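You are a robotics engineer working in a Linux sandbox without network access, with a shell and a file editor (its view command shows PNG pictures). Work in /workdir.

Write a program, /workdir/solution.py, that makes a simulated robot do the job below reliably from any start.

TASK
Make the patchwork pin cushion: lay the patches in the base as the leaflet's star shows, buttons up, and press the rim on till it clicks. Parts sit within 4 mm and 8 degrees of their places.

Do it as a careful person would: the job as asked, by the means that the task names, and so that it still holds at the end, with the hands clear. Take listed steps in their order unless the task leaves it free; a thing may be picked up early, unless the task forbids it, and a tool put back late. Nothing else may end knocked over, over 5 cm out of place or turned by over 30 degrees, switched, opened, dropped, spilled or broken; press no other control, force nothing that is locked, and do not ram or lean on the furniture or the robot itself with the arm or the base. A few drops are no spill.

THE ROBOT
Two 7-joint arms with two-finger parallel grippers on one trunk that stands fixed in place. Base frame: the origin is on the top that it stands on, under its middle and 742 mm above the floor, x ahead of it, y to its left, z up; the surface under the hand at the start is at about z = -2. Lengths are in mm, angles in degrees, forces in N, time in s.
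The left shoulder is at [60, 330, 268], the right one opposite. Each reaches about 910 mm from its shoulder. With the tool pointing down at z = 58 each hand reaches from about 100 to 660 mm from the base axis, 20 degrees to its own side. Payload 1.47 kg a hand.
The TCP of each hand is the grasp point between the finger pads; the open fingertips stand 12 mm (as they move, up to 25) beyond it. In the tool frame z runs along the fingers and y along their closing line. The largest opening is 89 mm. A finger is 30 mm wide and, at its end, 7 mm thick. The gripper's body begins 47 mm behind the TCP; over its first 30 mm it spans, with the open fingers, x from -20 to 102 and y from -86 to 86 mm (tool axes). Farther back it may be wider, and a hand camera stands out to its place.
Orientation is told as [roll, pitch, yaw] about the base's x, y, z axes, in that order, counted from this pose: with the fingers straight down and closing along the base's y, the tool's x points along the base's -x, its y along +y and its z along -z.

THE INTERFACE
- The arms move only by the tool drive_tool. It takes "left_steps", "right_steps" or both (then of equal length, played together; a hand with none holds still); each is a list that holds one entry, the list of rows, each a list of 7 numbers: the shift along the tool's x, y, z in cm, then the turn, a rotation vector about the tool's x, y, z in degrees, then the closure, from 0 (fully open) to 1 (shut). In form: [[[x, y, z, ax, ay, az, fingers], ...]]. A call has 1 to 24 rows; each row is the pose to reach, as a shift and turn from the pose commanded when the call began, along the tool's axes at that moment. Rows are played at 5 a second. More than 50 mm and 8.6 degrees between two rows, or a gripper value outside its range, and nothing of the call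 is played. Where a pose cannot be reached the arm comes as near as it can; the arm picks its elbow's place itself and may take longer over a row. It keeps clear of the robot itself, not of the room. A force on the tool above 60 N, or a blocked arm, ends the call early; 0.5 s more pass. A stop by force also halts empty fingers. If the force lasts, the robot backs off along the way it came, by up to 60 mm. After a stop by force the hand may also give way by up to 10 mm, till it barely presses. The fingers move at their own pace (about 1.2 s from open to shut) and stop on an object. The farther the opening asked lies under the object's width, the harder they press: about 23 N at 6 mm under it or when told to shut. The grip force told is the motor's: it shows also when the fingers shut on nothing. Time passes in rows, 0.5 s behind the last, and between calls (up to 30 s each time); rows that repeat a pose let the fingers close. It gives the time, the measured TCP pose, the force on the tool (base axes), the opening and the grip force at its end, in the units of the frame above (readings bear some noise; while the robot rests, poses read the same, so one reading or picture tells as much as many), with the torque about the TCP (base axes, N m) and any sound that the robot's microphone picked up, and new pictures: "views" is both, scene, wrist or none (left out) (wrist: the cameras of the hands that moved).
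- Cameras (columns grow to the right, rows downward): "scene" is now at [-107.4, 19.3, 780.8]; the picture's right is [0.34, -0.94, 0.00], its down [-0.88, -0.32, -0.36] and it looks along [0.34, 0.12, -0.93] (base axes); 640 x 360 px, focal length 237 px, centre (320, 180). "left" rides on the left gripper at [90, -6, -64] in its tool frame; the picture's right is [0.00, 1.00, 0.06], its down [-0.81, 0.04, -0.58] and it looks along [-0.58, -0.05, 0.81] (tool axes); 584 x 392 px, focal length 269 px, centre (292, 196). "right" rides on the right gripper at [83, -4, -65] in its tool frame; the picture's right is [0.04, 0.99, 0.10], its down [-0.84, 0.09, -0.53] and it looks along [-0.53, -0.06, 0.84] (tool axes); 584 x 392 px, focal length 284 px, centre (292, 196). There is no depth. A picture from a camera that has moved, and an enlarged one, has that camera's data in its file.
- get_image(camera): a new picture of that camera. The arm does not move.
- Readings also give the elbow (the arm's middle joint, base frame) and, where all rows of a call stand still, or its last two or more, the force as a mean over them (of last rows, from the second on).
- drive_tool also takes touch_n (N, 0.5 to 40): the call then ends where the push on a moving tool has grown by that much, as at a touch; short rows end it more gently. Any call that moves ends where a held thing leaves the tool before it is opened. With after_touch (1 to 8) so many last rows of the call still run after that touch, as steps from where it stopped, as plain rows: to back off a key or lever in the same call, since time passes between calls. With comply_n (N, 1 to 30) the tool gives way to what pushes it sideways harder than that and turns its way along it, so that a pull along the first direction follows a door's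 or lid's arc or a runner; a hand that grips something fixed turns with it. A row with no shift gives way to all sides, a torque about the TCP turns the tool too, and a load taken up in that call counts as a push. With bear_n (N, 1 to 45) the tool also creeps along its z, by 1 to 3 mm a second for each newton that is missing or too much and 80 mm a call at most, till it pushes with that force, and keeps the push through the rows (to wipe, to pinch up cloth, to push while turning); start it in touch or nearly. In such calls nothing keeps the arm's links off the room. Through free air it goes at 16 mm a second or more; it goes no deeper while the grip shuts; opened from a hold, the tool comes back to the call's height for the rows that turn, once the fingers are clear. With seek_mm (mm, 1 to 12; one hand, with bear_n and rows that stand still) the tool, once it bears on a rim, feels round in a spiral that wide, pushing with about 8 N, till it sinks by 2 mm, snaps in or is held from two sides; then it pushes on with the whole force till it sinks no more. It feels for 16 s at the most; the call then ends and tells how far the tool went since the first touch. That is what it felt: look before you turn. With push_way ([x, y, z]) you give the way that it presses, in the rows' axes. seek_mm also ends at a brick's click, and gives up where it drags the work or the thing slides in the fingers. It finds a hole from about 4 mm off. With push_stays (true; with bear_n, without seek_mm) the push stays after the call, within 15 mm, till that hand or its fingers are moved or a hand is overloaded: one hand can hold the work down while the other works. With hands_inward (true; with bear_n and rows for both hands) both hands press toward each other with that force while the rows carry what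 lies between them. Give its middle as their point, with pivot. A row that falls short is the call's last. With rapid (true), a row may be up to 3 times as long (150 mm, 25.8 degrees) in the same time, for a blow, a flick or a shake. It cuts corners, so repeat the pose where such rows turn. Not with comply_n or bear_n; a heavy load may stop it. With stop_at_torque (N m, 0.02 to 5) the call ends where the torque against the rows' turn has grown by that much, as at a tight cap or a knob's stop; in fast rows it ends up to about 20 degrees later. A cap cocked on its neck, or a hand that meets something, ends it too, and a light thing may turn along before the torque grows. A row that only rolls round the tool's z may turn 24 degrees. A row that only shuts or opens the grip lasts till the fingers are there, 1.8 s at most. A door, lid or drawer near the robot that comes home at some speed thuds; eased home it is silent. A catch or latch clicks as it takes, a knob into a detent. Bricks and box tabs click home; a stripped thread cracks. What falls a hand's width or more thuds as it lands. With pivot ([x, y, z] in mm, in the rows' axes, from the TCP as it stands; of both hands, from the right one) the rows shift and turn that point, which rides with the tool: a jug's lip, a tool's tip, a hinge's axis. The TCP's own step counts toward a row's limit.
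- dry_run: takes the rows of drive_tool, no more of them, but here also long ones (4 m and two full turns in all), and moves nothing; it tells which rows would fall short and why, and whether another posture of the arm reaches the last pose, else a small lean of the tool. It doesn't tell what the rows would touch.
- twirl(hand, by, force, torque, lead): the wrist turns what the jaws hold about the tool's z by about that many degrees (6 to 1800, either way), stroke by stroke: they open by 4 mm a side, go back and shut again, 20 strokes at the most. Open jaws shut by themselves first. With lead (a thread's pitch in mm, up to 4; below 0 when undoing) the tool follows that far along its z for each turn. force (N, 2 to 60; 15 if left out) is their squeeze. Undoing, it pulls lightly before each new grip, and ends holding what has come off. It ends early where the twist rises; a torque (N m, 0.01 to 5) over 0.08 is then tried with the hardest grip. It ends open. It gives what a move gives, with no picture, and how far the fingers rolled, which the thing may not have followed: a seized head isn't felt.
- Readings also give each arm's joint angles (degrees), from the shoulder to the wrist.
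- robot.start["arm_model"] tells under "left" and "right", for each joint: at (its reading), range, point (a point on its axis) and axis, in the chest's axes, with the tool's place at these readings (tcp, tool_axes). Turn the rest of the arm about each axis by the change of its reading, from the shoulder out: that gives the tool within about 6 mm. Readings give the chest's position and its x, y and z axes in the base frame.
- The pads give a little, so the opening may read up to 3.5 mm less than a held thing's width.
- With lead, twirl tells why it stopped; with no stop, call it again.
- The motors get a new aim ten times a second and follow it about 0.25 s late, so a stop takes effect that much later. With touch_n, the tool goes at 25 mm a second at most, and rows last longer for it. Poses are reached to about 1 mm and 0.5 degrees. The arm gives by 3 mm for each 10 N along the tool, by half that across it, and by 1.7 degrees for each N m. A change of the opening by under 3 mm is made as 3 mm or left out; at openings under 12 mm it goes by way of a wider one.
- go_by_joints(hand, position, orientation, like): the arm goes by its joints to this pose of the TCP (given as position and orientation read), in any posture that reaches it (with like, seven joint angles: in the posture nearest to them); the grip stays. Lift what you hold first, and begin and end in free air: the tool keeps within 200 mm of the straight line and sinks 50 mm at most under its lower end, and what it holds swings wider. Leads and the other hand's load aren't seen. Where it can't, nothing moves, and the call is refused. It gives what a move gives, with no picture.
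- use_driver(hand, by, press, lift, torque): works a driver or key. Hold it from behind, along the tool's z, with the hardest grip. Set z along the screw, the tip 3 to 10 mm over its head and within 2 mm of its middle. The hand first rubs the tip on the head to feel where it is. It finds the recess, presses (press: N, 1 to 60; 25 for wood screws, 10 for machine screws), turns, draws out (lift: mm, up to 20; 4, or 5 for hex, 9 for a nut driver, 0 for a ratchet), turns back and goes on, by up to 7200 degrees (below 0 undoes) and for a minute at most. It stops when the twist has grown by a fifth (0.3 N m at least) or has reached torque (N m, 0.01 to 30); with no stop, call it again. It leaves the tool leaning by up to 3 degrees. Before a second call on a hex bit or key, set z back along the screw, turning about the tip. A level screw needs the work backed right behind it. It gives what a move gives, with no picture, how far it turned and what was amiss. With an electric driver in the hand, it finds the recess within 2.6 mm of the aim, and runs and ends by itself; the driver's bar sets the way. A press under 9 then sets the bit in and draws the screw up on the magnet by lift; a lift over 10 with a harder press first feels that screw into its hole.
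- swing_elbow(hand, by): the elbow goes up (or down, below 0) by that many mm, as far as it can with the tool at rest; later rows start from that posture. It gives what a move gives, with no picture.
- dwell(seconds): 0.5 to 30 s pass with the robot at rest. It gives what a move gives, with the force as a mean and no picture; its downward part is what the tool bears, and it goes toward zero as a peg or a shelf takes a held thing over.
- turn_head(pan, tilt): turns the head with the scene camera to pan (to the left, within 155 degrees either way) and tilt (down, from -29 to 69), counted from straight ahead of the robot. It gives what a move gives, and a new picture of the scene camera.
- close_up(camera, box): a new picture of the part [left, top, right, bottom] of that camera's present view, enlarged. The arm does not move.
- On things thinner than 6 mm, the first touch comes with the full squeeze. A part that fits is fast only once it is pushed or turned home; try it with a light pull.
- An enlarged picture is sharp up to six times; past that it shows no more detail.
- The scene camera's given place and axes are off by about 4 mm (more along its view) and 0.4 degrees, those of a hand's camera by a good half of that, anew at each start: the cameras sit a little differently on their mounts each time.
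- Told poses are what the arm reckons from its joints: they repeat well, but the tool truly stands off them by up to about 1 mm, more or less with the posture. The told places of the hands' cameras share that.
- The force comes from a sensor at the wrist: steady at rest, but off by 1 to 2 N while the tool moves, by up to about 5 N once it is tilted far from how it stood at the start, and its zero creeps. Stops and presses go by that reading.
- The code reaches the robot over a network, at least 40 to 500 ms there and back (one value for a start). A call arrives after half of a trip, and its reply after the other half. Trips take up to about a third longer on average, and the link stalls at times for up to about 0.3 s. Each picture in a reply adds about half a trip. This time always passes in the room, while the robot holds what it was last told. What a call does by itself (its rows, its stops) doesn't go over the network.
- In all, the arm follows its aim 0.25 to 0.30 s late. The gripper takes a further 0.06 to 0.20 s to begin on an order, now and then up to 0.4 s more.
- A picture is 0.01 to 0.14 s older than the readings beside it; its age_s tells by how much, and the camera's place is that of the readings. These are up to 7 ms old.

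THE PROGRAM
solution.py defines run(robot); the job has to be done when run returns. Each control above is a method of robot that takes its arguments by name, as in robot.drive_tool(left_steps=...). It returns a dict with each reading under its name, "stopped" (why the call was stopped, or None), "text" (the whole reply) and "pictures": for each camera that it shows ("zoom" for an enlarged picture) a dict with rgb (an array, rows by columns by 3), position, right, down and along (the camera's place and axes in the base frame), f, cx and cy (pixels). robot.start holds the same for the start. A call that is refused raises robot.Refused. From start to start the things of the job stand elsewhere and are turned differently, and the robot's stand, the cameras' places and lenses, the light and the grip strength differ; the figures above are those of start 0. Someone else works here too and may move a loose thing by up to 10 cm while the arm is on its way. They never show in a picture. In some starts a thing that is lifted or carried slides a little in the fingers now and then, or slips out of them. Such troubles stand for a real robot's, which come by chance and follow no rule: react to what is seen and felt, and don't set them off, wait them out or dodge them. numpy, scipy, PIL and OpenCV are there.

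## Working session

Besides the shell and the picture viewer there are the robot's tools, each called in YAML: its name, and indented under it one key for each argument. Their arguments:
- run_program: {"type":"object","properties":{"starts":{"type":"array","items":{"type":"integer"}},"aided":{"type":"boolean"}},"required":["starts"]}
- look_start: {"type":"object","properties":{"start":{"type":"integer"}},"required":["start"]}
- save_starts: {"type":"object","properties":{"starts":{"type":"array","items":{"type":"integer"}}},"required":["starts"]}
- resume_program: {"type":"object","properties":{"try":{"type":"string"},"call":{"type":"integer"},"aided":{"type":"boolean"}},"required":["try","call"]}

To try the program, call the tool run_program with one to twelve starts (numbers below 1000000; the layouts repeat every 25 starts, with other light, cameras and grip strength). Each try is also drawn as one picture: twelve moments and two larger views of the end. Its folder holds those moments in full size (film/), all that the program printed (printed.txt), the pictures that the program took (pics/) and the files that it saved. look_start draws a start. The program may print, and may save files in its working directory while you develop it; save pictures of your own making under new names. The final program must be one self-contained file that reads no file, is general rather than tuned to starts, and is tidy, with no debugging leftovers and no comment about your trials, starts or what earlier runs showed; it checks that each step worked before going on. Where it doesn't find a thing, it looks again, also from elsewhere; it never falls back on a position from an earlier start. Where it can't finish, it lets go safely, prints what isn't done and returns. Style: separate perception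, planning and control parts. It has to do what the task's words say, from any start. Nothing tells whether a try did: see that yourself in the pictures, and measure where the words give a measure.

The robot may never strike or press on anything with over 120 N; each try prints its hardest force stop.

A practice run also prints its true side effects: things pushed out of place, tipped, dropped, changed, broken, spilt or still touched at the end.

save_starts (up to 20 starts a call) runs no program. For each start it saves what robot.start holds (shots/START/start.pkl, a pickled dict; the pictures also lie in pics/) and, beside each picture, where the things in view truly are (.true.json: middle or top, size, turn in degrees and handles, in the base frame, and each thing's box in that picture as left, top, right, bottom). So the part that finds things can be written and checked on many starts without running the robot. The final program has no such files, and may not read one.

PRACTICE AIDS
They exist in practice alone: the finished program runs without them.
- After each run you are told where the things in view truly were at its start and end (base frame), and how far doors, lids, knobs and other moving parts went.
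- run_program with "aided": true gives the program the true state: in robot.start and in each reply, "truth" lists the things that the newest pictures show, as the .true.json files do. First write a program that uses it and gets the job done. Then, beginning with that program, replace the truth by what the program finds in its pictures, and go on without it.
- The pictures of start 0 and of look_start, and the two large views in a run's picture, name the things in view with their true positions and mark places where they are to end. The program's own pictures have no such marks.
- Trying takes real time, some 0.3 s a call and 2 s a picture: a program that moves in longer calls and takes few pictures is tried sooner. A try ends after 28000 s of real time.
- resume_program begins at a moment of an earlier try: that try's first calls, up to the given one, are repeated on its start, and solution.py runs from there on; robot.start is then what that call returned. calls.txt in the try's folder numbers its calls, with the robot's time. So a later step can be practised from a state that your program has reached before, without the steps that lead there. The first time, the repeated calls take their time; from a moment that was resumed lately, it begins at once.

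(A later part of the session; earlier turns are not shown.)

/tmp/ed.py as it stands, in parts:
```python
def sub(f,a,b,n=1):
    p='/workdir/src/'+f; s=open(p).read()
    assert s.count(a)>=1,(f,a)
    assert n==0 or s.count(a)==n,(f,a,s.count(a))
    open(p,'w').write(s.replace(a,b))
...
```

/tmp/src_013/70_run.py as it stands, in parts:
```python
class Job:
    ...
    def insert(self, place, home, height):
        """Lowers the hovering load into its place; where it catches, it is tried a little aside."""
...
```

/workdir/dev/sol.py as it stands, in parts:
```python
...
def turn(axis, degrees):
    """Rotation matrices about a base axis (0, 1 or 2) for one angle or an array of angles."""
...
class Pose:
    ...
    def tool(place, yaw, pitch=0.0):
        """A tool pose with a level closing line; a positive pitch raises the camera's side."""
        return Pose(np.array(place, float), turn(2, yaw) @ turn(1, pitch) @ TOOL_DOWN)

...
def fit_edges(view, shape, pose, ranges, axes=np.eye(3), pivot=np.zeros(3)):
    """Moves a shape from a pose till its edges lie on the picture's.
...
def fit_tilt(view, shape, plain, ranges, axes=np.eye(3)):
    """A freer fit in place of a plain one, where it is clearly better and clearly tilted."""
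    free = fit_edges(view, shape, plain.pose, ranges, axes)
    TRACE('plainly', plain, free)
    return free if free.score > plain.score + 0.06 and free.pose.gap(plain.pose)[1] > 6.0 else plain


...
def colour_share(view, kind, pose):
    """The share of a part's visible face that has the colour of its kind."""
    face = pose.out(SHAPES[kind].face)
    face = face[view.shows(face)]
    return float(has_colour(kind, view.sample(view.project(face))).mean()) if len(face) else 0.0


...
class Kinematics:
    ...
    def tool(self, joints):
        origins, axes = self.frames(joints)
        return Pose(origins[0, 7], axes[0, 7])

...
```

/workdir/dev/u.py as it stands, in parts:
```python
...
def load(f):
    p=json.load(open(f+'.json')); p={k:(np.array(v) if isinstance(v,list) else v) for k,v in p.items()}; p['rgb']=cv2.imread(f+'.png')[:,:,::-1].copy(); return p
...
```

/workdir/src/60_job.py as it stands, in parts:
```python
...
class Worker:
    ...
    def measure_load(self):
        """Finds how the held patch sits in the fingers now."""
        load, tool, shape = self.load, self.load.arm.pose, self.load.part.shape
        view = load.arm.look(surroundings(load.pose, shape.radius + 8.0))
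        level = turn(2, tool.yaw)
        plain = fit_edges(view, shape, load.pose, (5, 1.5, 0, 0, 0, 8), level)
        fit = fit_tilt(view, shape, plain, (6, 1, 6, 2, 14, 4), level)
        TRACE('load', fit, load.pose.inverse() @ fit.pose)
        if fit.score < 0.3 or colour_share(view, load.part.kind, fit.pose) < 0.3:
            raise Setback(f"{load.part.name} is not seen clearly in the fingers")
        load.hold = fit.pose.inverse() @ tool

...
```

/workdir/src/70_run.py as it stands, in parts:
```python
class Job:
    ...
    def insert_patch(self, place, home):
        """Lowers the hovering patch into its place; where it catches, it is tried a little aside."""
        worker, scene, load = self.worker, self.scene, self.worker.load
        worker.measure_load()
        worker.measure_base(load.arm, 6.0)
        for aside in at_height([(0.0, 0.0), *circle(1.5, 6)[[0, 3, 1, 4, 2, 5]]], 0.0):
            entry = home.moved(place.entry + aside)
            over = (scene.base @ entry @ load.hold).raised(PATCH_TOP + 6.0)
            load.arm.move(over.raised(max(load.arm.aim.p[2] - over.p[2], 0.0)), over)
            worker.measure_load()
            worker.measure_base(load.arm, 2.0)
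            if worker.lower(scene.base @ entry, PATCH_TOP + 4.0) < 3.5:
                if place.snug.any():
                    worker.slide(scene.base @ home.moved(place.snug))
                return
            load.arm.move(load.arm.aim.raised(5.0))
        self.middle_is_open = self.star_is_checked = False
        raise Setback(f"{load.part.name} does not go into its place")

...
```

```bash
cd /workdir && cat src/22_fit.py src/24_find.py
```

```text
class EdgeScan:
    """How strong an edge the picture has at each distance beside some pieces of line."""

    def __init__(self, view, pieces, reach):
        self.view, self.middles = view, pieces.mean(axis=1)
        self.scale = view.pixel_size(self.middles)
        ends = view.project(pieces)
        along = unit(ends[:, 1] - ends[:, 0])
        self.across = np.stack([along[:, 1], -along[:, 0]], axis=1)
        self.step = float(np.median(self.scale)) / 2
        self.half = int(reach / self.step) + 8
        offsets = np.arange(-self.half, self.half + 1) * self.step / self.scale[:, None]
        spots = np.linspace(ends[:, 0], ends[:, 1], 9, axis=1)
        pixels = spots[:, None] + offsets[:, :, None, None] * self.across[:, None, None]
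        ranked = np.sort(view.sample(pixels), axis=2)  # the middle values pass over printed dots
        profile = ranked[:, :, 2:6].mean(axis=2)
        slope = length(ndimage.gaussian_filter1d(profile, 1.8, axis=1, order=1))
        level = ndimage.uniform_filter1d(length(profile), 25, axis=1) + 60.0
        self.slope = slope
        self.strength = slope / (slope + 0.014 * level)

    def shifts(self, motions):
        """How far each piece moves across itself for motions (pieces, k, 3) of its middle."""
        moved = self.view.project(self.middles[:, None] + 0.01 * motions)
        pixels = (moved - self.view.project(self.middles)[:, None]) / 0.01
        return np.einsum("nki,ni->nk", pixels, self.across) * self.scale[:, None]

    def support(self, offsets, slack):
        """Edge strength within `slack` of the offsets (..., pieces)."""
        size = 2 * int(slack / self.step) + 1
        spread = ndimage.maximum_filter1d(self.strength, size, axis=1)
        spread = ndimage.uniform_filter1d(spread, size, axis=1)
        index = np.clip(np.rint(offsets / self.step).astype(int) + self.half, 0, 2 * self.half)
        return spread[np.arange(len(spread)), index]

    def peaks(self, offsets, slack):
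        """Place and strength of the best edge near each offset."""
        s, rows = self.slope, np.arange(len(self.slope))
        places = (np.arange(1, 2 * self.half) - self.half) * self.step
        summit = (s[:, 1:-1] >= s[:, :-2]) & (s[:, 1:-1] > s[:, 2:])
        nearness = np.exp(-0.5 * ((places - offsets[:, None]) / slack) ** 2)
        k = np.argmax(summit * nearness * s[:, 1:-1], axis=1)
        before, top, after = s[rows, k], s[rows, k + 1], s[rows, k + 2]
        fine = np.clip(0.5 * (after - before) / np.maximum(2 * top - before - after, 1e-6), -1, 1)
        return places[k] + fine * self.step, self.strength[rows, k + 1] * summit[rows, k]


@dataclass(frozen=True, eq=False)
class Fit:
    pose: Pose
    score: float  # mean edge strength along the visible outline, 0 to 1
    seen: float   # the share of the outline that was in sight


def best(fits):
    return max(fits, key=lambda fit: fit.score)


def best_motion(scan, shifts, ranges, finest):
    """Coarse-to-fine search for the small motion that puts the most pieces on edges."""
    lever = np.maximum(np.abs(shifts).max(axis=0), 1e-3)
    spans = ranges * lever
    step = max(finest, spans.max() / 6)
    while np.prod(2 * np.floor(spans / step + 0.4) + 1) > 6000:
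        step *= 1.2
    counts = np.floor(spans / step + 0.4).astype(int)
    tries = np.array(list(itertools.product(*(range(-n, n + 1) for n in counts)))) * step / lever
    while True:
        merit = scan.support(tries @ shifts.T, 0.6 * step).mean(axis=1)
        merit -= 0.01 * ((tries / np.maximum(ranges, 1e-6)) ** 2).sum(axis=1)
        tries = tries[np.argsort(-merit)[:12]]
        if step <= finest:
            return tries[0]
        step /= 2
        around = itertools.product(*((-1, 0, 1) if span > 0.6 * step else (0,) for span in spans))
        tries = (tries[:, None] + np.array(list(around)) * step / lever).reshape(-1, 6)
        tries = np.unique(np.clip(tries, -ranges, ranges).round(4), axis=0)


def fit_edges(view, shape, pose, ranges, axes=np.eye(3), pivot=np.zeros(3)):
    """Moves a shape from a pose till its edges lie on the picture's.

    The six ranges bound the shifts along `axes` and the turns about them,
    which go round the shape's point `pivot`.
    """
    ranges = np.array(ranges, float)
    firmness = np.diag(1 / np.maximum(ranges / 2, 1e-3) ** 2)
    total, fit = np.zeros(6), Fit(pose, 0.0, 0.0)
    for share in (1.0, 0.25, 0.0):
        pieces = fit.pose.out(shape.outline(fit.pose.into(view.camera.p)))
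        clear = view.shows(pieces).all(axis=1)
        pieces = pieces[clear]
        if len(pieces) < 5:
            return Fit(fit.pose, 0.0, 0.0)
        arms = pieces.mean(axis=1) - fit.pose.out(pivot)
        motions = np.concatenate([np.broadcast_to(axes.T, (len(arms), 3, 3)),
                                  np.radians(np.cross(axes.T, arms[:, None]))], axis=1)
        scan = EdgeScan(view, pieces, 2.0 + share * length(length(motions).max(axis=0) * ranges))
        shifts = scan.shifts(motions)
        noise = max(0.2, scan.step)
        motion = best_motion(scan, shifts, share * ranges, 2 * noise)
        for slack in (3 * noise, 2 * noise, 2 * noise, 1.5 * noise):
            places, strength = scan.peaks(shifts @ motion, 3 * noise)
            weight = strength / (1 + ((places - shifts @ motion) / slack) ** 2) ** 2 / noise ** 2
            motion = np.linalg.solve(shifts.T @ (weight[:, None] * shifts) + firmness,
                                     shifts.T @ (weight * places) - firmness @ total)
        total += motion
        agreement = np.exp(-0.5 * ((places - shifts @ motion) / (2.5 * noise)) ** 2)
        turned = from_rotvec(axes @ motion[3:]) @ fit.pose.R
        moved = Pose(fit.pose.out(pivot) + axes @ motion[:3] - turned @ pivot, turned)
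        fit = Fit(moved, float(np.mean(strength * agreement)), float(clear.mean()))
    return fit


def fit_tilt(view, shape, plain, ranges, axes=np.eye(3)):
    """A freer fit in place of a plain one, where it is clearly better and clearly tilted."""
    free = fit_edges(view, shape, plain.pose, ranges, axes)
    TRACE('plainly', plain, free)
    return free if free.score > plain.score + 0.06 and free.pose.gap(plain.pose)[1] > 6.0 else plain


def fit_rim(view, pose, z):
    """The fit of the rim near a pose and the height z; it may lean over an edge in any direction."""
    shape, leans = SHAPES["rim"], [np.eye(3), *from_rotvec(at_height(circle(3.5, 6), 0.0))]
    starts = [Pose(at_height(pose.p, z), lean @ turn(2, pose.yaw)) for lean in leans]
    rough = [fit_edges(view, shape, start, (22, 22, 6, 0, 0, 4)).pose for start in starts]
    return best([fit_edges(view, shape, start, (3, 3, 3, 2, 2, 1)) for start in rough])


def fit_on_level(view, shape, pose, z):
    """The fit of a patch that was seen at a pose, given that it truly lies at the height z."""
    ray = pose.raised(PATCH_TOP).p - view.camera.p
    return fit_edges(view, shape, pose.moved(ray * (z - pose.p[2]) / ray[2]), (3, 3, 0, 0, 0, 4))


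EDGE_BINS = 24
LIKELY = 0.66  # the score from which a sighting counts
CERTAIN = 2.0  # the score of a part that a hand has measured
TABLE = ((-160.0, 1040.0), (-720.0, 720.0))  # where on the top parts are looked for


def level_grid(xs, ys, step, z):
    rows, columns = np.meshgrid(np.arange(*xs, step), np.arange(*ys, step), indexing="ij")
    return np.stack([rows, columns, np.full_like(rows, z)], axis=-1)


def edge_maps(image, run):
    """For each of EDGE_BINS directions, how well a straight edge `run` pixels long shows (0 to 1).

    Directions count from the array's first axis towards its second.
    """
    half = int(run / 2) + 3
    rows, columns = np.mgrid[-half:half + 1, -half:half + 1]
    level = cv2.blur(length(image), (2 * half + 1,) * 2) + 60.0
    maps = []
    for c, s, _ in direction(np.arange(EDGE_BINS) * 180.0 / EDGE_BINS):
        along, across = rows * c + columns * s, columns * c - rows * s
        kernel = across * np.exp(-0.6 * across ** 2) * np.clip(run / 2 + 0.5 - np.abs(along), 0, 1)
        maps.append(length(cv2.filter2D(image, -1, kernel / np.abs(kernel).sum())))
    maps = np.array(maps)
    return maps / (maps + 0.015 * level + np.roll(maps, EDGE_BINS // 2, axis=0))


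def widened(edges):
    return cv2.blur(cv2.dilate(edges, np.ones((3, 3))), (3, 3))


def edge_bin(vectors):
    angles = np.arctan2(vectors[..., 1], vectors[..., 0])
    return np.rint(angles / np.pi * EDGE_BINS).astype(int) % EDGE_BINS


class PlanView:
    """A view redrawn from above on the level z, with its straight edges."""

    STEP = 1.5

    def __init__(self, view, z, xs, ys):
        self.points = level_grid(xs, ys, self.STEP, z)
        coarse = view.shows(self.points[::3, ::3]).astype(np.uint8)
        self.shown = cv2.resize(coarse, self.points.shape[1::-1]) > 0
        shrink = self.STEP / np.median(view.pixel_size(self.points))
        smooth = replace(view, rgb=cv2.GaussianBlur(view.rgb, (0, 0), np.clip(0.35 * shrink, 0.3, 3)))
        self.rgb = smooth.sample(view.project(self.points))
        maps = np.where(self.shown, edge_maps(self.rgb, 20.0 / self.STEP), np.float32(0.4))
        self.edges = [widened(m) for m in maps]

    def sightings(self, shape, least, most):
        """The poses at which a shape's top outline is best matched."""
        pad = int(shape.radius / self.STEP) + 2
        edges = [np.log(np.pad(m, pad, constant_values=0.4) + 0.01) for m in self.edges]
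        rows, columns = self.shown.shape
        yaws = np.arange(0.0, shape.period, 7.5 if shape.radius < 50 else 2.5)
        merits = np.zeros((len(yaws), rows, columns), np.float32)
        for merit, yaw in zip(merits, yaws):
            pieces = shape.plan @ turn(2, yaw).T
            spots = np.rint(pieces.mean(axis=1) / self.STEP).astype(int) + pad
            for (i, j, _), k in zip(spots, edge_bin(pieces[:, 1] - pieces[:, 0])):
                merit += edges[k][i:i + rows, j:j + columns]
        scores = np.exp(merits.max(axis=0) / len(shape.plan)) * self.shown
        peaks = np.argwhere((scores > least) & (scores == ndimage.maximum_filter(scores, 9)))
        peaks = sorted(map(tuple, peaks), key=lambda peak: -scores[peak])[:most]
        return [Fit(Pose.flat(self.points[i, j], yaws[merits[:, i, j].argmax()])
                    .raised(-shape.plan[0, 0, 2]), float(scores[i, j]), 1.0) for i, j in peaks]


def has_colour(kind, rgb):
    red, green, blue = np.moveaxis(rgb, -1, 0)
    if kind == "blue":
        return (blue > 1.15 * red) & (blue > 1.1 * green)
    if kind == "red":
        return (green < 0.52 * red) & (blue < 0.65 * red)
    if kind == "yellow":
        return (green > 0.58 * red) & (green < 1.05 * red) & (blue < 0.56 * green)
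    if kind == "cream":
        return (green > 0.74 * red) & (green < 1.2 * red) & (blue > 0.62 * green) & (blue < 1.12 * red)
    return (green > 0.45 * red) & (green < 0.88 * red) & (blue < 0.68 * red) & (blue < green)


def colour_share(view, kind, pose):
    """The share of a part's visible face that has the colour of its kind."""
    face = pose.out(SHAPES[kind].face)
    face = face[view.shows(face)]
    return float(has_colour(kind, view.sample(view.project(face))).mean()) if len(face) else 0.0


def rate_patch(view, kind, sighting):
    """A patch of this kind at a sighting, scored by its outline and colour."""
    fit = fit_edges(view, SHAPES[kind], sighting.pose, (4, 4, 0, 0, 0, 6))
    score = (0.55 * sighting.score + 0.65 * fit.score) * np.sqrt(fit.seen)
    score *= min(1.0, colour_share(view, kind, fit.pose) / 0.7)
    return Part(kind, fit.pose, float(score - (cream_doubt(view, fit.pose) if kind == "cream" else 0.0)))


def cream_doubt(view, pose):
    """Much has cream's hue; a patch is also paler than its ground, which is plain, and like its button."""
    face = view.colour(pose.out(TRIANGLE.face)) + 1.0
    button = view.sample(view.project(pose.out([BUTTON_TOP * UP])))[0]
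    ground = view.sample(view.project(pose.out(at_height(circle(42.0, 48), 0.0)))) + 1.0
    roughness = np.median(length(ground - np.roll(ground, 3, axis=0)) / length(ground))
    doubts = (roughness - 0.04, length(button - face) / length(face) - 0.08,
              1.0 - face[2] / np.percentile(ground[:, 2], 60))
    return np.clip(doubts, 0.0, 0.12).sum()


def rate_frame(view, kind, sighting):
    """The base or the rim at a sighting; in the rim's middle the greyer ground shows through."""
    shape = SHAPES[kind]
    fit = fit_edges(view, shape, sighting.pose, (6, 6, 10, 0, 0, 2))
    wood = view.colour(fit.pose.out(shape.face)) + 5.0
    middle = view.sample(view.project(fit.pose.out(0.5 * shape.face))) + 5.0
    greyer = middle[:, 2] / middle[:, 0] > 1.12 * wood[2] / wood[0]
    hollow = (greyer & ~has_colour("blue", middle)).mean()
    fitting = hollow if kind == "rim" else 1.0 - hollow
    return Part(kind, fit.pose, float(fit.score * np.sqrt(fit.seen) + 0.28 * fitting))


def find_parts(view, kinds, z, area, least=LIKELY):
    """All likely parts of these kinds that lie at about the height z among the points `area`."""
    spans = [(area[:, axis].min() - 30.0, area[:, axis].max() + 30.0) for axis in (0, 1)]
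    plan = PlanView(view, z + PATCH_TOP, *spans)
    parts = []
    for kind in kinds:
        rate, most = (rate_patch, 25) if kind in STAR else (rate_frame, 3)
        parts += [rate(view, kind, sighting) for sighting in plan.sightings(SHAPES[kind], 0.55, most)
                  if colour_share(view, kind, sighting.pose) > 0.4]
    return distinct([part for part in parts if part.score > least])


def overlap(a, b):
    """Whether two sightings can only be one and the same thing."""
    if (a.kind in STAR) != (b.kind in STAR):
        return False
    return apart(a.pose.p, b.pose.p) < a.shape.core + b.shape.core


def distinct(parts):
    kept = []
    for part in sorted(parts, key=lambda part: -part.score):
        if not any(overlap(part, other) for other in kept):
            kept.append(part)
    return kept


def leaflet_sightings(view, places):
    """The leaflet's likeliest poses, best first, by its edges and by its print where that shows."""
    shape, (points, ink) = SHAPES["leaflet"], leaflet_print()
    pieces, ink = shape.edges[::2], unit(ink - ink.mean())
    edges = np.array([widened(m) for m in edge_maps(view.rgb, 15)])
    shade = -cv2.GaussianBlur(view.rgb.min(axis=2), (0, 0), 1.5)
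    sightings = []
    for axes in turn(2, np.arange(0.0, 360.0, 3.0)):
        ends = view.project(places[:, None, None] + pieces @ axes.T)
        runs, eyes = ends[:, :, 1] - ends[:, :, 0], (view.camera.p - places) @ axes
        found = edges[(edge_bin(runs[..., ::-1]), *view.cells(ends[:, :, 0] + runs / 2))]
        weights = np.minimum(length(runs), 12.0)
        weights *= ~hidden(pieces.mean(axis=1), eyes[:, None], shape.bulk)
        merits = (weights * np.log(found + 0.05)).sum(axis=1) / weights.sum(axis=1)
        likely = np.argsort(-merits)[:500]
        shades = shade[view.cells(view.project(places[likely, None] + points @ axes.T))]
        likeness = unit(shades - shades.mean(axis=1, keepdims=True)) @ ink
        facing = np.clip(6.0 * unit(SHEET.into(eyes[likely]))[:, 2] - 0.3, 0.0, 1.0)
        merits = merits[likely] + 2.0 * facing * (likeness - 0.45)
        sightings += [Fit(Pose(places[likely[i]], axes), merits[i], 1.0) for i in np.argsort(-merits)[:3]]
    return sorted(sightings, key=lambda sighting: -sighting.score)


def find_leaflet(view, z):
    """The leaflet's best fit in a view of the whole table."""
    places = level_grid((100.0, 900.0), (-500.0, 500.0), 10.0, z).reshape(-1, 3)
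    sightings = leaflet_sightings(view, places)[:12]
    fits = [fit_edges(view, SHAPES["leaflet"], seen.pose, (8, 8, 6, 0, 0, 2)) for seen in sightings]
    return fits[np.argmax([seen.score + fit.score for seen, fit in zip(sightings, fits)])]
```

```bash
cd /workdir && cat src/44_plan.py src/50_arm.py; cat dev/ds.py; cat dev/ex9.py; cat dev/build.sh
```

```text
LIFT = 68.0    # how far over its resting place a part is looked at and carried
TIP_GAP = 1.2  # between gripping fingers and the top of the patch
RIM_ASIDE = 5.5  # how far beside its place, both ways, the rim is set on the wall
RUN_UP = 9.0   # how far from the rim the fingers start to shove it
AWKWARD = 400.0  # the cost of a transfer from which on a new grip is weighed against it
REGRIP = 100.0  # the cost of that new grip
SIDES = (0.0, 90.0, 180.0, 270.0)


def parked(joints, shoulder=25.0):
    """The posture in which an arm waits, upright and turned outwards."""
    return np.array([shoulder, -18.0, max(-90.0 - shoulder, -165.0), 92.0, 0.0, 80.0,
                     np.clip(joints[6], -90.0, 90.0)])


@dataclass(frozen=True, eq=False)
class Grip:
    """A way to hold a part: the tool's pose in the part's frame."""
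    tool: Pose
    cost: float
    exact: bool  # whether the part can go straight into the cushion when it is held like this

    def approach(self, pose):
        """The tool's pose before it moves in on a part that lies at this pose."""
        return (pose @ self.tool).backed(LIFT / max(-self.tool.R[2, 2], 0.55))


def button_grips(shape):
    """Grips on the button; when the tool leans, the fingers' lower corners take it."""
    grips = []
    for pitch, yaw in itertools.product((0, -12, 15, 30, 42, 52, 62), range(-180, 180, 15)):
        corner = [-FINGER_HALF * np.clip(pitch / 42.0, -1.0, 1.0), 0.0, FINGER_TIP]
        tool = Pose.tool(np.zeros(3), yaw + 180.0, pitch)
        lowest = tool.out([[x, 0.0, FINGER_TIP] for x in (-FINGER_HALF, FINGER_HALF)])[:, 2].min()
        tool = tool.moved(at_height(-tool.out(corner), PATCH_TOP + TIP_GAP - lowest))
        # Beside a triangle the fingers have room only when they close along its long side.
        fits = shape is SQUARE or abs(wrap(yaw, 180.0)) <= 15
        awry = 0.0 if shape is SQUARE else 1.0 * min(abs(wrap(yaw, 180.0)), 15) + 50.0 * (abs(yaw) > 90)
        grips.append(Grip(tool, 2.5 * abs(pitch) + 30.0 * (pitch < 0) + awry, fits and pitch <= 30))
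    return grips


def rim_grips():
    """Grips across a bar, at the stretch where no button will stand near it."""
    return [Grip(Pose.flat(np.zeros(3), side) @ Pose.tool((-19.5, BAR_MIDDLE, RIM_TOP + FINGER_TIP - 8.0), yaw),
                 0.0 if yaw else 40.0, True)
            for side in SIDES for yaw in (0, 180)]


@dataclass(frozen=True, eq=False)
class Visit:
    """A hand, pose and posture for the station of this index."""
    hand: str
    pose: Pose
    posture: np.ndarray
    index: int
    cost: float


@dataclass(frozen=True, eq=False)
class Transfer:
    """How a part is to be moved: picked from where, held how, and to which poses."""
    pick: Visit
    grip: Grip
    targets: list
    cost: float


def least_cost(choices):
    return min((choice.cost for choice in choices), default=np.inf)


class Planner:
    """Chooses hands, grips, postures and ways for the scene as it is known."""

    def __init__(self, kinematics, scene):
        self.kinematics, self.scene = kinematics, scene
        self.shunned = []  # hands and postures in which the work could not go on

    def room(self, hand, joints, load=np.zeros((0, 3)), alone=False):
        """The room of one arm; `alone` reckons with the other arm parked."""
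        other = HANDS[1 - HANDS.index(hand)]
        arm = self.kinematics[other]
        posture = parked(joints[other]) if alone else joints[other]
        bulk = Balls(arm.spheres(posture)[0], arm.radii + 20.0 * (arm.links == 0))
        return Room(self.kinematics[hand], self.scene, bulk, load)

    def handy(self, place):
        """Whether a hand can come straight down on a place, turned any way."""
        reaches = [apart(place, arm.shoulder) for arm in self.kinematics.values()]
        return place[0] > 170.0 and 225.0 < min(reaches) < 560.0

    def reluctance(self, hand, pose, postures):
        """The added costs of postures at a pose for being like the shunned ones."""
        costs = np.zeros(len(postures))
        for shunned in (posture for its_hand, posture in self.shunned if its_hand == hand):
            shift, swing = self.kinematics[hand].tool(shunned).gap(pose)
            costs += 200.0 * (travel(shunned, postures)[0] < 25.0) + 120.0 * (shift < 130.0 and swing < 10.0)
        return costs

    def visits(self, joints, stations, hands=HANDS, load=np.zeros((0, 3))):
        """The visits to those stations (high pose, low pose, cost) that are in reach, best first."""
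        found = []
        for hand in hands:
            room = self.room(hand, joints, load, alone=True)
            for index, (high, low, extra) in enumerate(stations):
                postures, costs = room.ways_in(high, low)
                if len(load):  # the wrist must not turn over with something in the fingers
                    steady = np.abs(postures[:, 4] - joints[hand][4]) < 100.0
                    postures, costs = postures[steady], costs[steady]
                if len(postures):
                    costs = costs + extra + 0.3 * travel(joints[hand], postures)[0]
                    costs += self.reluctance(hand, high, postures)
                    found.append(Visit(hand, high, postures[costs.argmin()], index, costs.min()))
        return sorted(found, key=lambda visit: visit.cost)

    def deliveries(self, hand, joints, shape, hold, targets):
        """Visits that bring a held part to any of the targets; hold is the tool in its frame."""
        stations = [(hover_pose(shape, target, hold), target @ hold, 0.0) for target in targets]
        return self.visits(joints, stations, [hand], load_points(shape, hold))

    def transfers(self, joints, part, targets, exact):
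        """The best ways to move a part to one of the targets, or to its like by a turn."""
        grips = rim_grips() if part.kind == "rim" else button_grips(part.shape)
        grips = [grip for grip in grips if grip.exact or not exact]
        targets = [target.spun(yaw) for target in targets for yaw in np.arange(0, 360, part.shape.period)]
        stations = [(grip.approach(part.pose), part.pose @ grip.tool, grip.cost) for grip in grips]
        found = []
        for pick in self.visits(joints, stations):
            if len(found) >= 4 and pick.cost + 30.0 > min(transfer.cost for transfer in found):
                break
            grip, then = grips[pick.index], {**joints, pick.hand: pick.posture}
            for end in self.deliveries(pick.hand, then, part.shape, grip.tool, targets)[:1]:
                swing = max(0.0, travel(pick.posture, end.posture)[0, 0] - 110.0)
                found.append(Transfer(pick, grip, targets, pick.cost + end.cost + 2.0 * swing))
        return sorted(found, key=lambda transfer: transfer.cost)

    def looks(self, joints, point, distance, first_yaw=0.0):
        """Visits from which a hand's camera has a clear view of a point."""
        bodies = self.scene.fixtures() + [Balls(arm.spheres(joints[hand])[0, :5], arm.radii[:5])
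                                          for hand, arm in self.kinematics.items()]
        around = point + at_height(circle(40.0, 6), 0.0)
        stations = []
        for pitch, yaw in itertools.product((20.0, 45.0), np.arange(0.0, 360.0, 30.0) + first_yaw):
            tool = Pose.tool(point, yaw, pitch)
            tool = tool.moved(-tool.R @ (HAND_CAMERA + distance * CLEAR_SIGHT))
            covered = hidden(around, tool.out(HAND_CAMERA), bodies).sum()
            stations.append((tool, tool, pitch + 60.0 * covered))
        return self.visits(joints, stations)

    def descents(self, joints, tools, hands=HANDS):
        """Visits from which a hand can come straight down to one of some poses."""
        return self.visits(joints, [(tool.raised(LIFT), tool, 0.0) for tool in tools], hands)

    def shoves(self, joints, side, overhang):
        """Visits from which the fingers come down beside the rim, at one side of the base."""
        place = at_height((RIM_HALF + overhang + RUN_UP + FINGER_HALF) * direction(side),
                          BASE_FLOOR + 4.0 + FINGER_TIP)
        return self.descents(joints, [self.scene.base @ Pose.tool(place, side + yaw) for yaw in (0, 180)])

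    def handy_corner(self, joints):
        """Towards the corner of the base from whose two sides the rim is easiest to shove."""
        costs = {side: least_cost(self.shoves(joints, side, RIM_ASIDE)) for side in SIDES}
        return direction(min(SIDES[::2], key=costs.get)) + direction(min(SIDES[1::2], key=costs.get))

    def presses(self, joints):
        """Pairs of visits, one for each hand, over opposite spots of the rim, best first."""
        pairs = []
        for way in direction(np.arange(0.0, 360.0, 45.0)):
            spot, choices = (BAR_MIDDLE + 3.0) * way / np.abs(way).max(), []
            for hand, place in zip(HANDS, at_height([spot, -spot], RIM_SEAT + RIM_TOP + FINGER_TIP)):
                tools = [self.scene.base @ Pose.tool(place, yaw) for yaw in range(0, 360, 45)]
                choices.append(self.descents(joints, tools, [hand]))
            pairs += [pair for pair in itertools.product(*choices) if self.clearance(*pair) > 40.0]
        return sorted(pairs, key=lambda pair: sum(visit.cost for visit in pair) - self.clearance(*pair))

    def clearance(self, *visits):
        """The room between the two arms at a visit of each."""
        arms = [self.kinematics[visit.hand] for visit in visits]
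        spheres = [arm.spheres(visit.posture)[0] for arm, visit in zip(arms, visits)]
        return (Balls(spheres[0], arms[0].radii).distance(spheres[1]) - arms[1].radii).min()

    def route(self, hand, joints, goal, load=np.zeros((0, 3))):
        return Router(self.room(hand, joints, load), joints[hand], goal).route()


def load_points(shape, hold):
    """A held part's lower outline in the tool's frame."""
    return hold.into(at_height(shape.plan[:24, 0], 0.0))


def hover_pose(shape, target, hold):
    """The tool's pose over a target; the rim is held aside, or it would hide the base's walls."""
    aside = 34.0 * np.sign(hold.out(HAND_CAMERA)) if shape is SHAPES["rim"] else np.zeros(3)
    return target @ hold.moved(at_height(aside, LIFT - 10.0))


# ---------------------------------------------------------------------------------------------
# Control
# ---------------------------------------------------------------------------------------------

AJAR = 23.0  # the opening with which the fingers pass over a button
GRIP = 7.0   # asked for, it squeezes any of the parts firmly
PINCH = 12.0  # holds a soft triangle's button without curling the patch
SHUT = 0.0
RAKE = 16.0  # the opening at which the two fingertips span a square


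class Setback(Exception):
    """A step did not work; it may be tried again."""


class Refusal(Setback):
    """The robot turned a call down, and nothing moved."""


class Shortfall(Setback):
    """An arm could not reach a pose from the posture that it is in."""

    def __init__(self, arm):
        super().__init__(f"the {arm.hand} arm fell short")
        self.hand, self.posture = arm.hand, arm.joints


class Link:
    """The robot, its latest readings, and whether it has heard a click."""

    def __init__(self, robot):
        self.robot, self.readings, self.clicked = robot, dict(robot.start), False

    def call(self, control, **arguments):
        try:
            reply = getattr(self.robot, control)(**arguments)
        except self.robot.Refused as refusal:
            raise Refusal(f"{control} was refused: {refusal}") from refusal
        self.readings.update(reply)
        self.clicked |= any(word in str(reply.get("heard")) for word in ("click", "snap"))
        return reply

    def close_up(self, camera, view, points):
        """An enlarged picture of some points; `view` is the camera's whole present view."""
        zoom = View.of(self.call("close_up", camera=camera, box=view.box(points))["pictures"]["zoom"])
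        return replace(zoom, blockers=view.blockers)


class Arm:
    """One arm with its gripper and camera."""

    def __init__(self, link, hand):
        self.link, self.hand = link, hand
        start = link.readings
        self.kinematics = Kinematics(start["arm_model"][hand], start["chest position"])
        self.aim, self.asked = self.pose, self.opening
        self.lens = View.of(start["pictures"][hand])
        self.mount = self.pose.inverse() @ self.lens.camera
        self.camera_error = None

    def reading(self, name):
        return np.array(self.link.readings[f"{self.hand}_{name}"], float)

    @property
    def pose(self):
        axes = Rotation.from_euler("xyz", self.reading("orientation"), degrees=True).as_matrix()
        return Pose(self.reading("position"), axes @ TOOL_DOWN)

    @property
    def joints(self):
        return self.reading("joint angles")

    @property
    def opening(self):
        return float(self.reading("opening"))

    def bulk(self, count=None):
        return Balls(self.kinematics.spheres(self.joints)[0, :count], self.kinematics.radii[:count] + 4.0)

    def calibrate(self, view):
        """Finds the camera's true place from where it shows the fingers."""
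        tool = self.pose
        fit = fit_edges(view, finger_shape(self.opening), tool, (9, 7, 9, 0, 0, 0), tool.R)
        if fit.score > 0.6:
            self.camera_error = tool.into(fit.pose.p)

    def look(self, points=None):
        """A picture from the hand's camera, enlarged on some points if any are given."""
        tool = self.pose
        if points is None:
            view = View.of(self.link.call("get_image", camera=self.hand)["pictures"][self.hand])
        else:
            view = self.link.close_up(self.hand, replace(self.lens, camera=tool @ self.mount), points)
        if self.camera_error is None:
            return view
        view = replace(view, camera=view.camera.moved(-tool.R @ self.camera_error))
        return view.behind([self.bulk(11), *finger_bulk(tool, self.opening)])

    def rows(self, poses):
        """The argument of drive_tool that takes this arm through poses, one to a row."""
        closure = float(np.clip(1.0 - self.asked / WIDEST, 0.0, 1.0))
        steps = [self.aim.inverse() @ pose for pose in poses]
        rows = [[*(step.p / 10).tolist(), *to_rotvec(step.R).tolist(), closure] for step in steps]
        return {f"{self.hand}_steps": [rows]}

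    def play(self, poses, **options):
        """Drives through poses; gives the reason if the arm was stopped."""
        for batch in (poses[first:first + 24] for first in range(0, len(poses), 24)):
            reply = self.link.call("drive_tool", **self.rows(batch), **options)
            self.arrive(batch[-1], reply["stopped"])
            if reply["stopped"]:
                return reply["stopped"]
            if "out of reach" in reply["text"]:
                raise Shortfall(self)
        return None

    def arrive(self, aim, stopped):
        """Rows count from the commanded pose, so that is kept as long as the arm follows it."""
        shift, swing = aim.gap(self.pose)
        self.aim = self.pose if stopped or shift > 2.0 or swing > 1.0 else aim

    def line(self, poses, step):
        rows = []
        for a, b in zip((self.aim, *poses), poses):
            shift, swing = a.gap(b)
            count = int(max(shift / step, swing / min(5.0, 0.4 * step))) + 1
            rows += [a.towards(b, (i + 1) / count) for i in range(count)]
        return rows

    def move(self, *poses, step=14.0):
        """Straight moves through free air."""
        stopped = self.play(self.line(poses, step) + [poses[-1]])
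        if stopped:
            raise Setback(stopped)

    def feel(self, pose, step=1.8):
        """Goes slowly towards a pose; tells whether something was touched on the way."""
        stopped = self.play(self.line((pose,), step), touch_n=3.0)
        if stopped and "left the tool" in stopped:
            raise Setback(stopped)
        return bool(stopped)

    def lift(self, height):
        """Goes straight up or, where the arm cannot, back along the tool."""
        try:
            self.move(self.aim.raised(height))
        except Shortfall:
            self.move(self.aim.backed(height / max(-self.aim.R[2, 2], 0.55)))

    def set_opening(self, opening):
        if opening != self.asked:
            self.asked = opening
            self.play([self.aim])

    def swing(self, posture, pose):
        angles = Rotation.from_matrix(pose.R @ TOOL_DOWN).as_euler("xyz", degrees=True)
        stopped = self.link.call("go_by_joints", hand=self.hand, position=pose.p.tolist(),
                                 orientation=angles.tolist(), like=posture.tolist())["stopped"]
        self.arrive(pose, stopped)
        if stopped:
            raise Setback(stopped)

    def hop(self, posture, pose):
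        """Goes by the joints to a posture at a pose; a way that is refused is gone bit by bit."""
        share = 1.0
        for _ in range(16):
            stop = self.joints + share * (posture - self.joints)
            try:
                if share == 1.0:
                    return self.swing(posture, pose)
                self.swing(stop, self.kinematics.tool(stop))
                share = 1.0
            except Refusal:
                share *= 0.75
        raise Refusal(f"the {self.hand} arm finds no way")

    def follow(self, postures, goal):
        """Goes through postures, the last of which is at the pose `goal`."""
        for posture in postures[:-1]:
            self.hop(posture, self.kinematics.tool(posture))
        self.hop(postures[-1], goal)
import sys,glob; sys.path.insert(0,'/workdir/dev')
from tl import *
import sol
F=sol._fmt
sol.TRACE=lambda *a:None
import pickle,os
def layouts():
    if os.path.exists('/tmp/lay.pkl'): return pickle.load(open('/tmp/lay.pkl','rb'))
    D={}
    import json
    for n in range(65):
        for f in glob.glob(f'/workdir/shots/{n}/pics/*.true.json'):
            j=json.load(open(f)); D.setdefault(n%25,[]).extend(j if isinstance(j,list) else j.get('things',[]))
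    for d in glob.glob('/workdir/runs/02[234]*'):
        D[int(d.split('start')[1])%25]+=u.things(u.log(d,False)[:22])
    for n in D:
        K=[]
        for t in D[n]:
            if not any(k['name']==t['name'] and apart(k['centre'],t['centre'])<10 for k in K): K.append(t)
        D[n]=K
    pickle.dump(D,open('/tmp/lay.pkl','wb')); return D
LAY=layouts()
def surveys(pat='02[234]*'):
    for d in sorted(glob.glob('/workdir/runs/'+pat)):
        L=u.log(d); s=int(d.split('start')[1]); T=[true_part(t) for t in LAY[s%25]]
        i=[k for k,l in enumerate(L) if l[0]=='turn_head'][0]; B=balls(L,L[i][2]); V=[View.of(L[i][2]['pictures']['scene']).behind(B)]
        k=i+1
        while k<len(L) and L[k][0]=='close_up': V.append(View.of(L[k][2]['pictures']['zoom']).behind(B)); k+=1
        H=[]; last={}
        for j,(n,kw,r) in enumerate(L[:27]):
            last.update(r)
            if j>=k and n=='close_up' and kw['camera']!='scene' and '022' not in d:
                h=kw['camera']; tool=Pose(np.array(last[h+'_position']),ori(last[h+'_orientation']))
                H.append(View.of(r['pictures']['zoom']).behind(finger_bulk(tool,last[h+'_opening'])+[Balls(b.middles[:11],b.radii[:11]) for b in balls(L,last)]))
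        yield s,T,V,H
class Replay:
    def __init__(s,d):
        s.d='/workdir/runs/'+d; s.L=u.log(s.d); s.start=s.L[0][2]; s.link=Link(s); s.arms={h:Arm(s.link,h) for h in HANDS}
        for a in s.arms.values():
            a.calibrate(a.lens)
            if a.camera_error is None: a.camera_error=np.zeros(3)
        s.T=open(s.d+'/trace.txt').read().split('\n')
    def at(s,c):
        for l in s.L[:c+1]: s.link.readings.update(l[2])
        arm=s.arms[s.L[c][1]['camera']]; tool=arm.pose; v=View.of(list(s.L[c][2]['pictures'].values())[0])
        return arm,replace(v,camera=v.camera.moved(-tool.R@arm.camera_error)).behind(finger_bulk(tool,arm.opening)),s.L[c][2].get('truth')

# resume at the rim step
def run(robot):
    start=dict(robot.start); start['pictures']={h:robot.get_image(camera=h)['pictures'][h] for h in HANDS}
    class R2:
        def __getattr__(s,n): return start if n=='start' else getattr(robot,n)
    job=Job(R2()); w=job.worker; sc=w.scene
    w.get_ready(); w.survey(); w.look_at_base(); b=sc.base
    sc.parts=[p for p in sc.parts if p.kind not in STAR]+[Part(k,b@p.home,CERTAIN,p) for k in STAR for p in STAR[k]]
    w.get_ready=lambda:0; job.star_is_checked=False
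    job.work(); job.withdraw(); print(job.report())
#!/bin/bash
# build.sh dev : traced build ; build.sh final : clean build
cd /workdir; cat src/[0-9]*.py dev/trace.py > dev/sol.py
if [ "$1" = dev ]; then shift; cat dev/sol.py dev/logger.py "$@" dev/tail.py > solution.py; fi
if [ "$1" = final ]; then cat src/[0-9]*.py | grep -v '^ *TRACE(' > solution.py; fi
```

```bash
cd /workdir && cat dev/ed.py; python3 - <<'E'
import sys; sys.path.insert(0,'dev')
from ed import *
sub('60_job.py','''        level = turn(2, tool.yaw)
        plain = fit_edges(view, shape, load.pose, (5, 1.5, 0, 0, 0, 8), level)
        fit = fit_tilt(view, shape, plain, (6, 1, 6, 2, 14, 4), level)
''','''        fit = fit_edges(view, shape, load.pose, (5, 1.5, 0, 0, 0, 8), turn(2, tool.yaw))
''')
sub('60_job.py','if fit.score < 0.3 or colour_share(view, load.part.kind','if fit.score < 0.33 or colour_share(view, load.part.kind')
sub('70_run.py','PATCH_TOP + 4.0) < 3.5:','PATCH_TOP + 4.0) < 4.0:')
E
dev/build.sh dev; ls runs | tail -15; grep -h Setback runs/039*/printed.txt | sort | uniq -c | sort -rn
```

```text
def sub(f,a,b,n=1):
    p='/workdir/src/'+f; s=open(p).read()
    assert s.count(a)>=1,(f,a)
    assert n==0 or s.count(a)==n,(f,a,s.count(a))
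    open(p,'w').write(s.replace(a,b))
def between(f,a,b,new):
    p='/workdir/src/'+f; s=open(p).read(); i=s.index(a); j=s.index(b,i) if b else len(s)
    open(p,'w').write(s[:i]+new+s[j:])
036_start22
037_start7
038_start22
039_start100
039_start101
039_start102
039_start103
039_start104
039_start106
039_start108
039_start109
039_start110
039_start111
039_start118
039_start124
     16 Setback: the right arm fell short
     15 Setback: a cream patch is nowhere to be seen
      3 Setback: the place is out of reach
      2 Setback: a cream patch lies otherwise than planned for
      2 Setback: a cream patch is not where it was seen
      2 Setback: a blue patch lies otherwise than planned for
      1 Setback: the rim lies otherwise than planned for
      1 Setback: stopped in row 4 (left hand): the held thing left the tool; the commanded pose is now the measured one
      1 Setback: a yellow patch slipped out of the fingers
      1 Setback: a red patch is not where it was seen
      1 Setback: a cream patch slipped out of the fingers
      1 Setback: a cream patch does not go into its place
```

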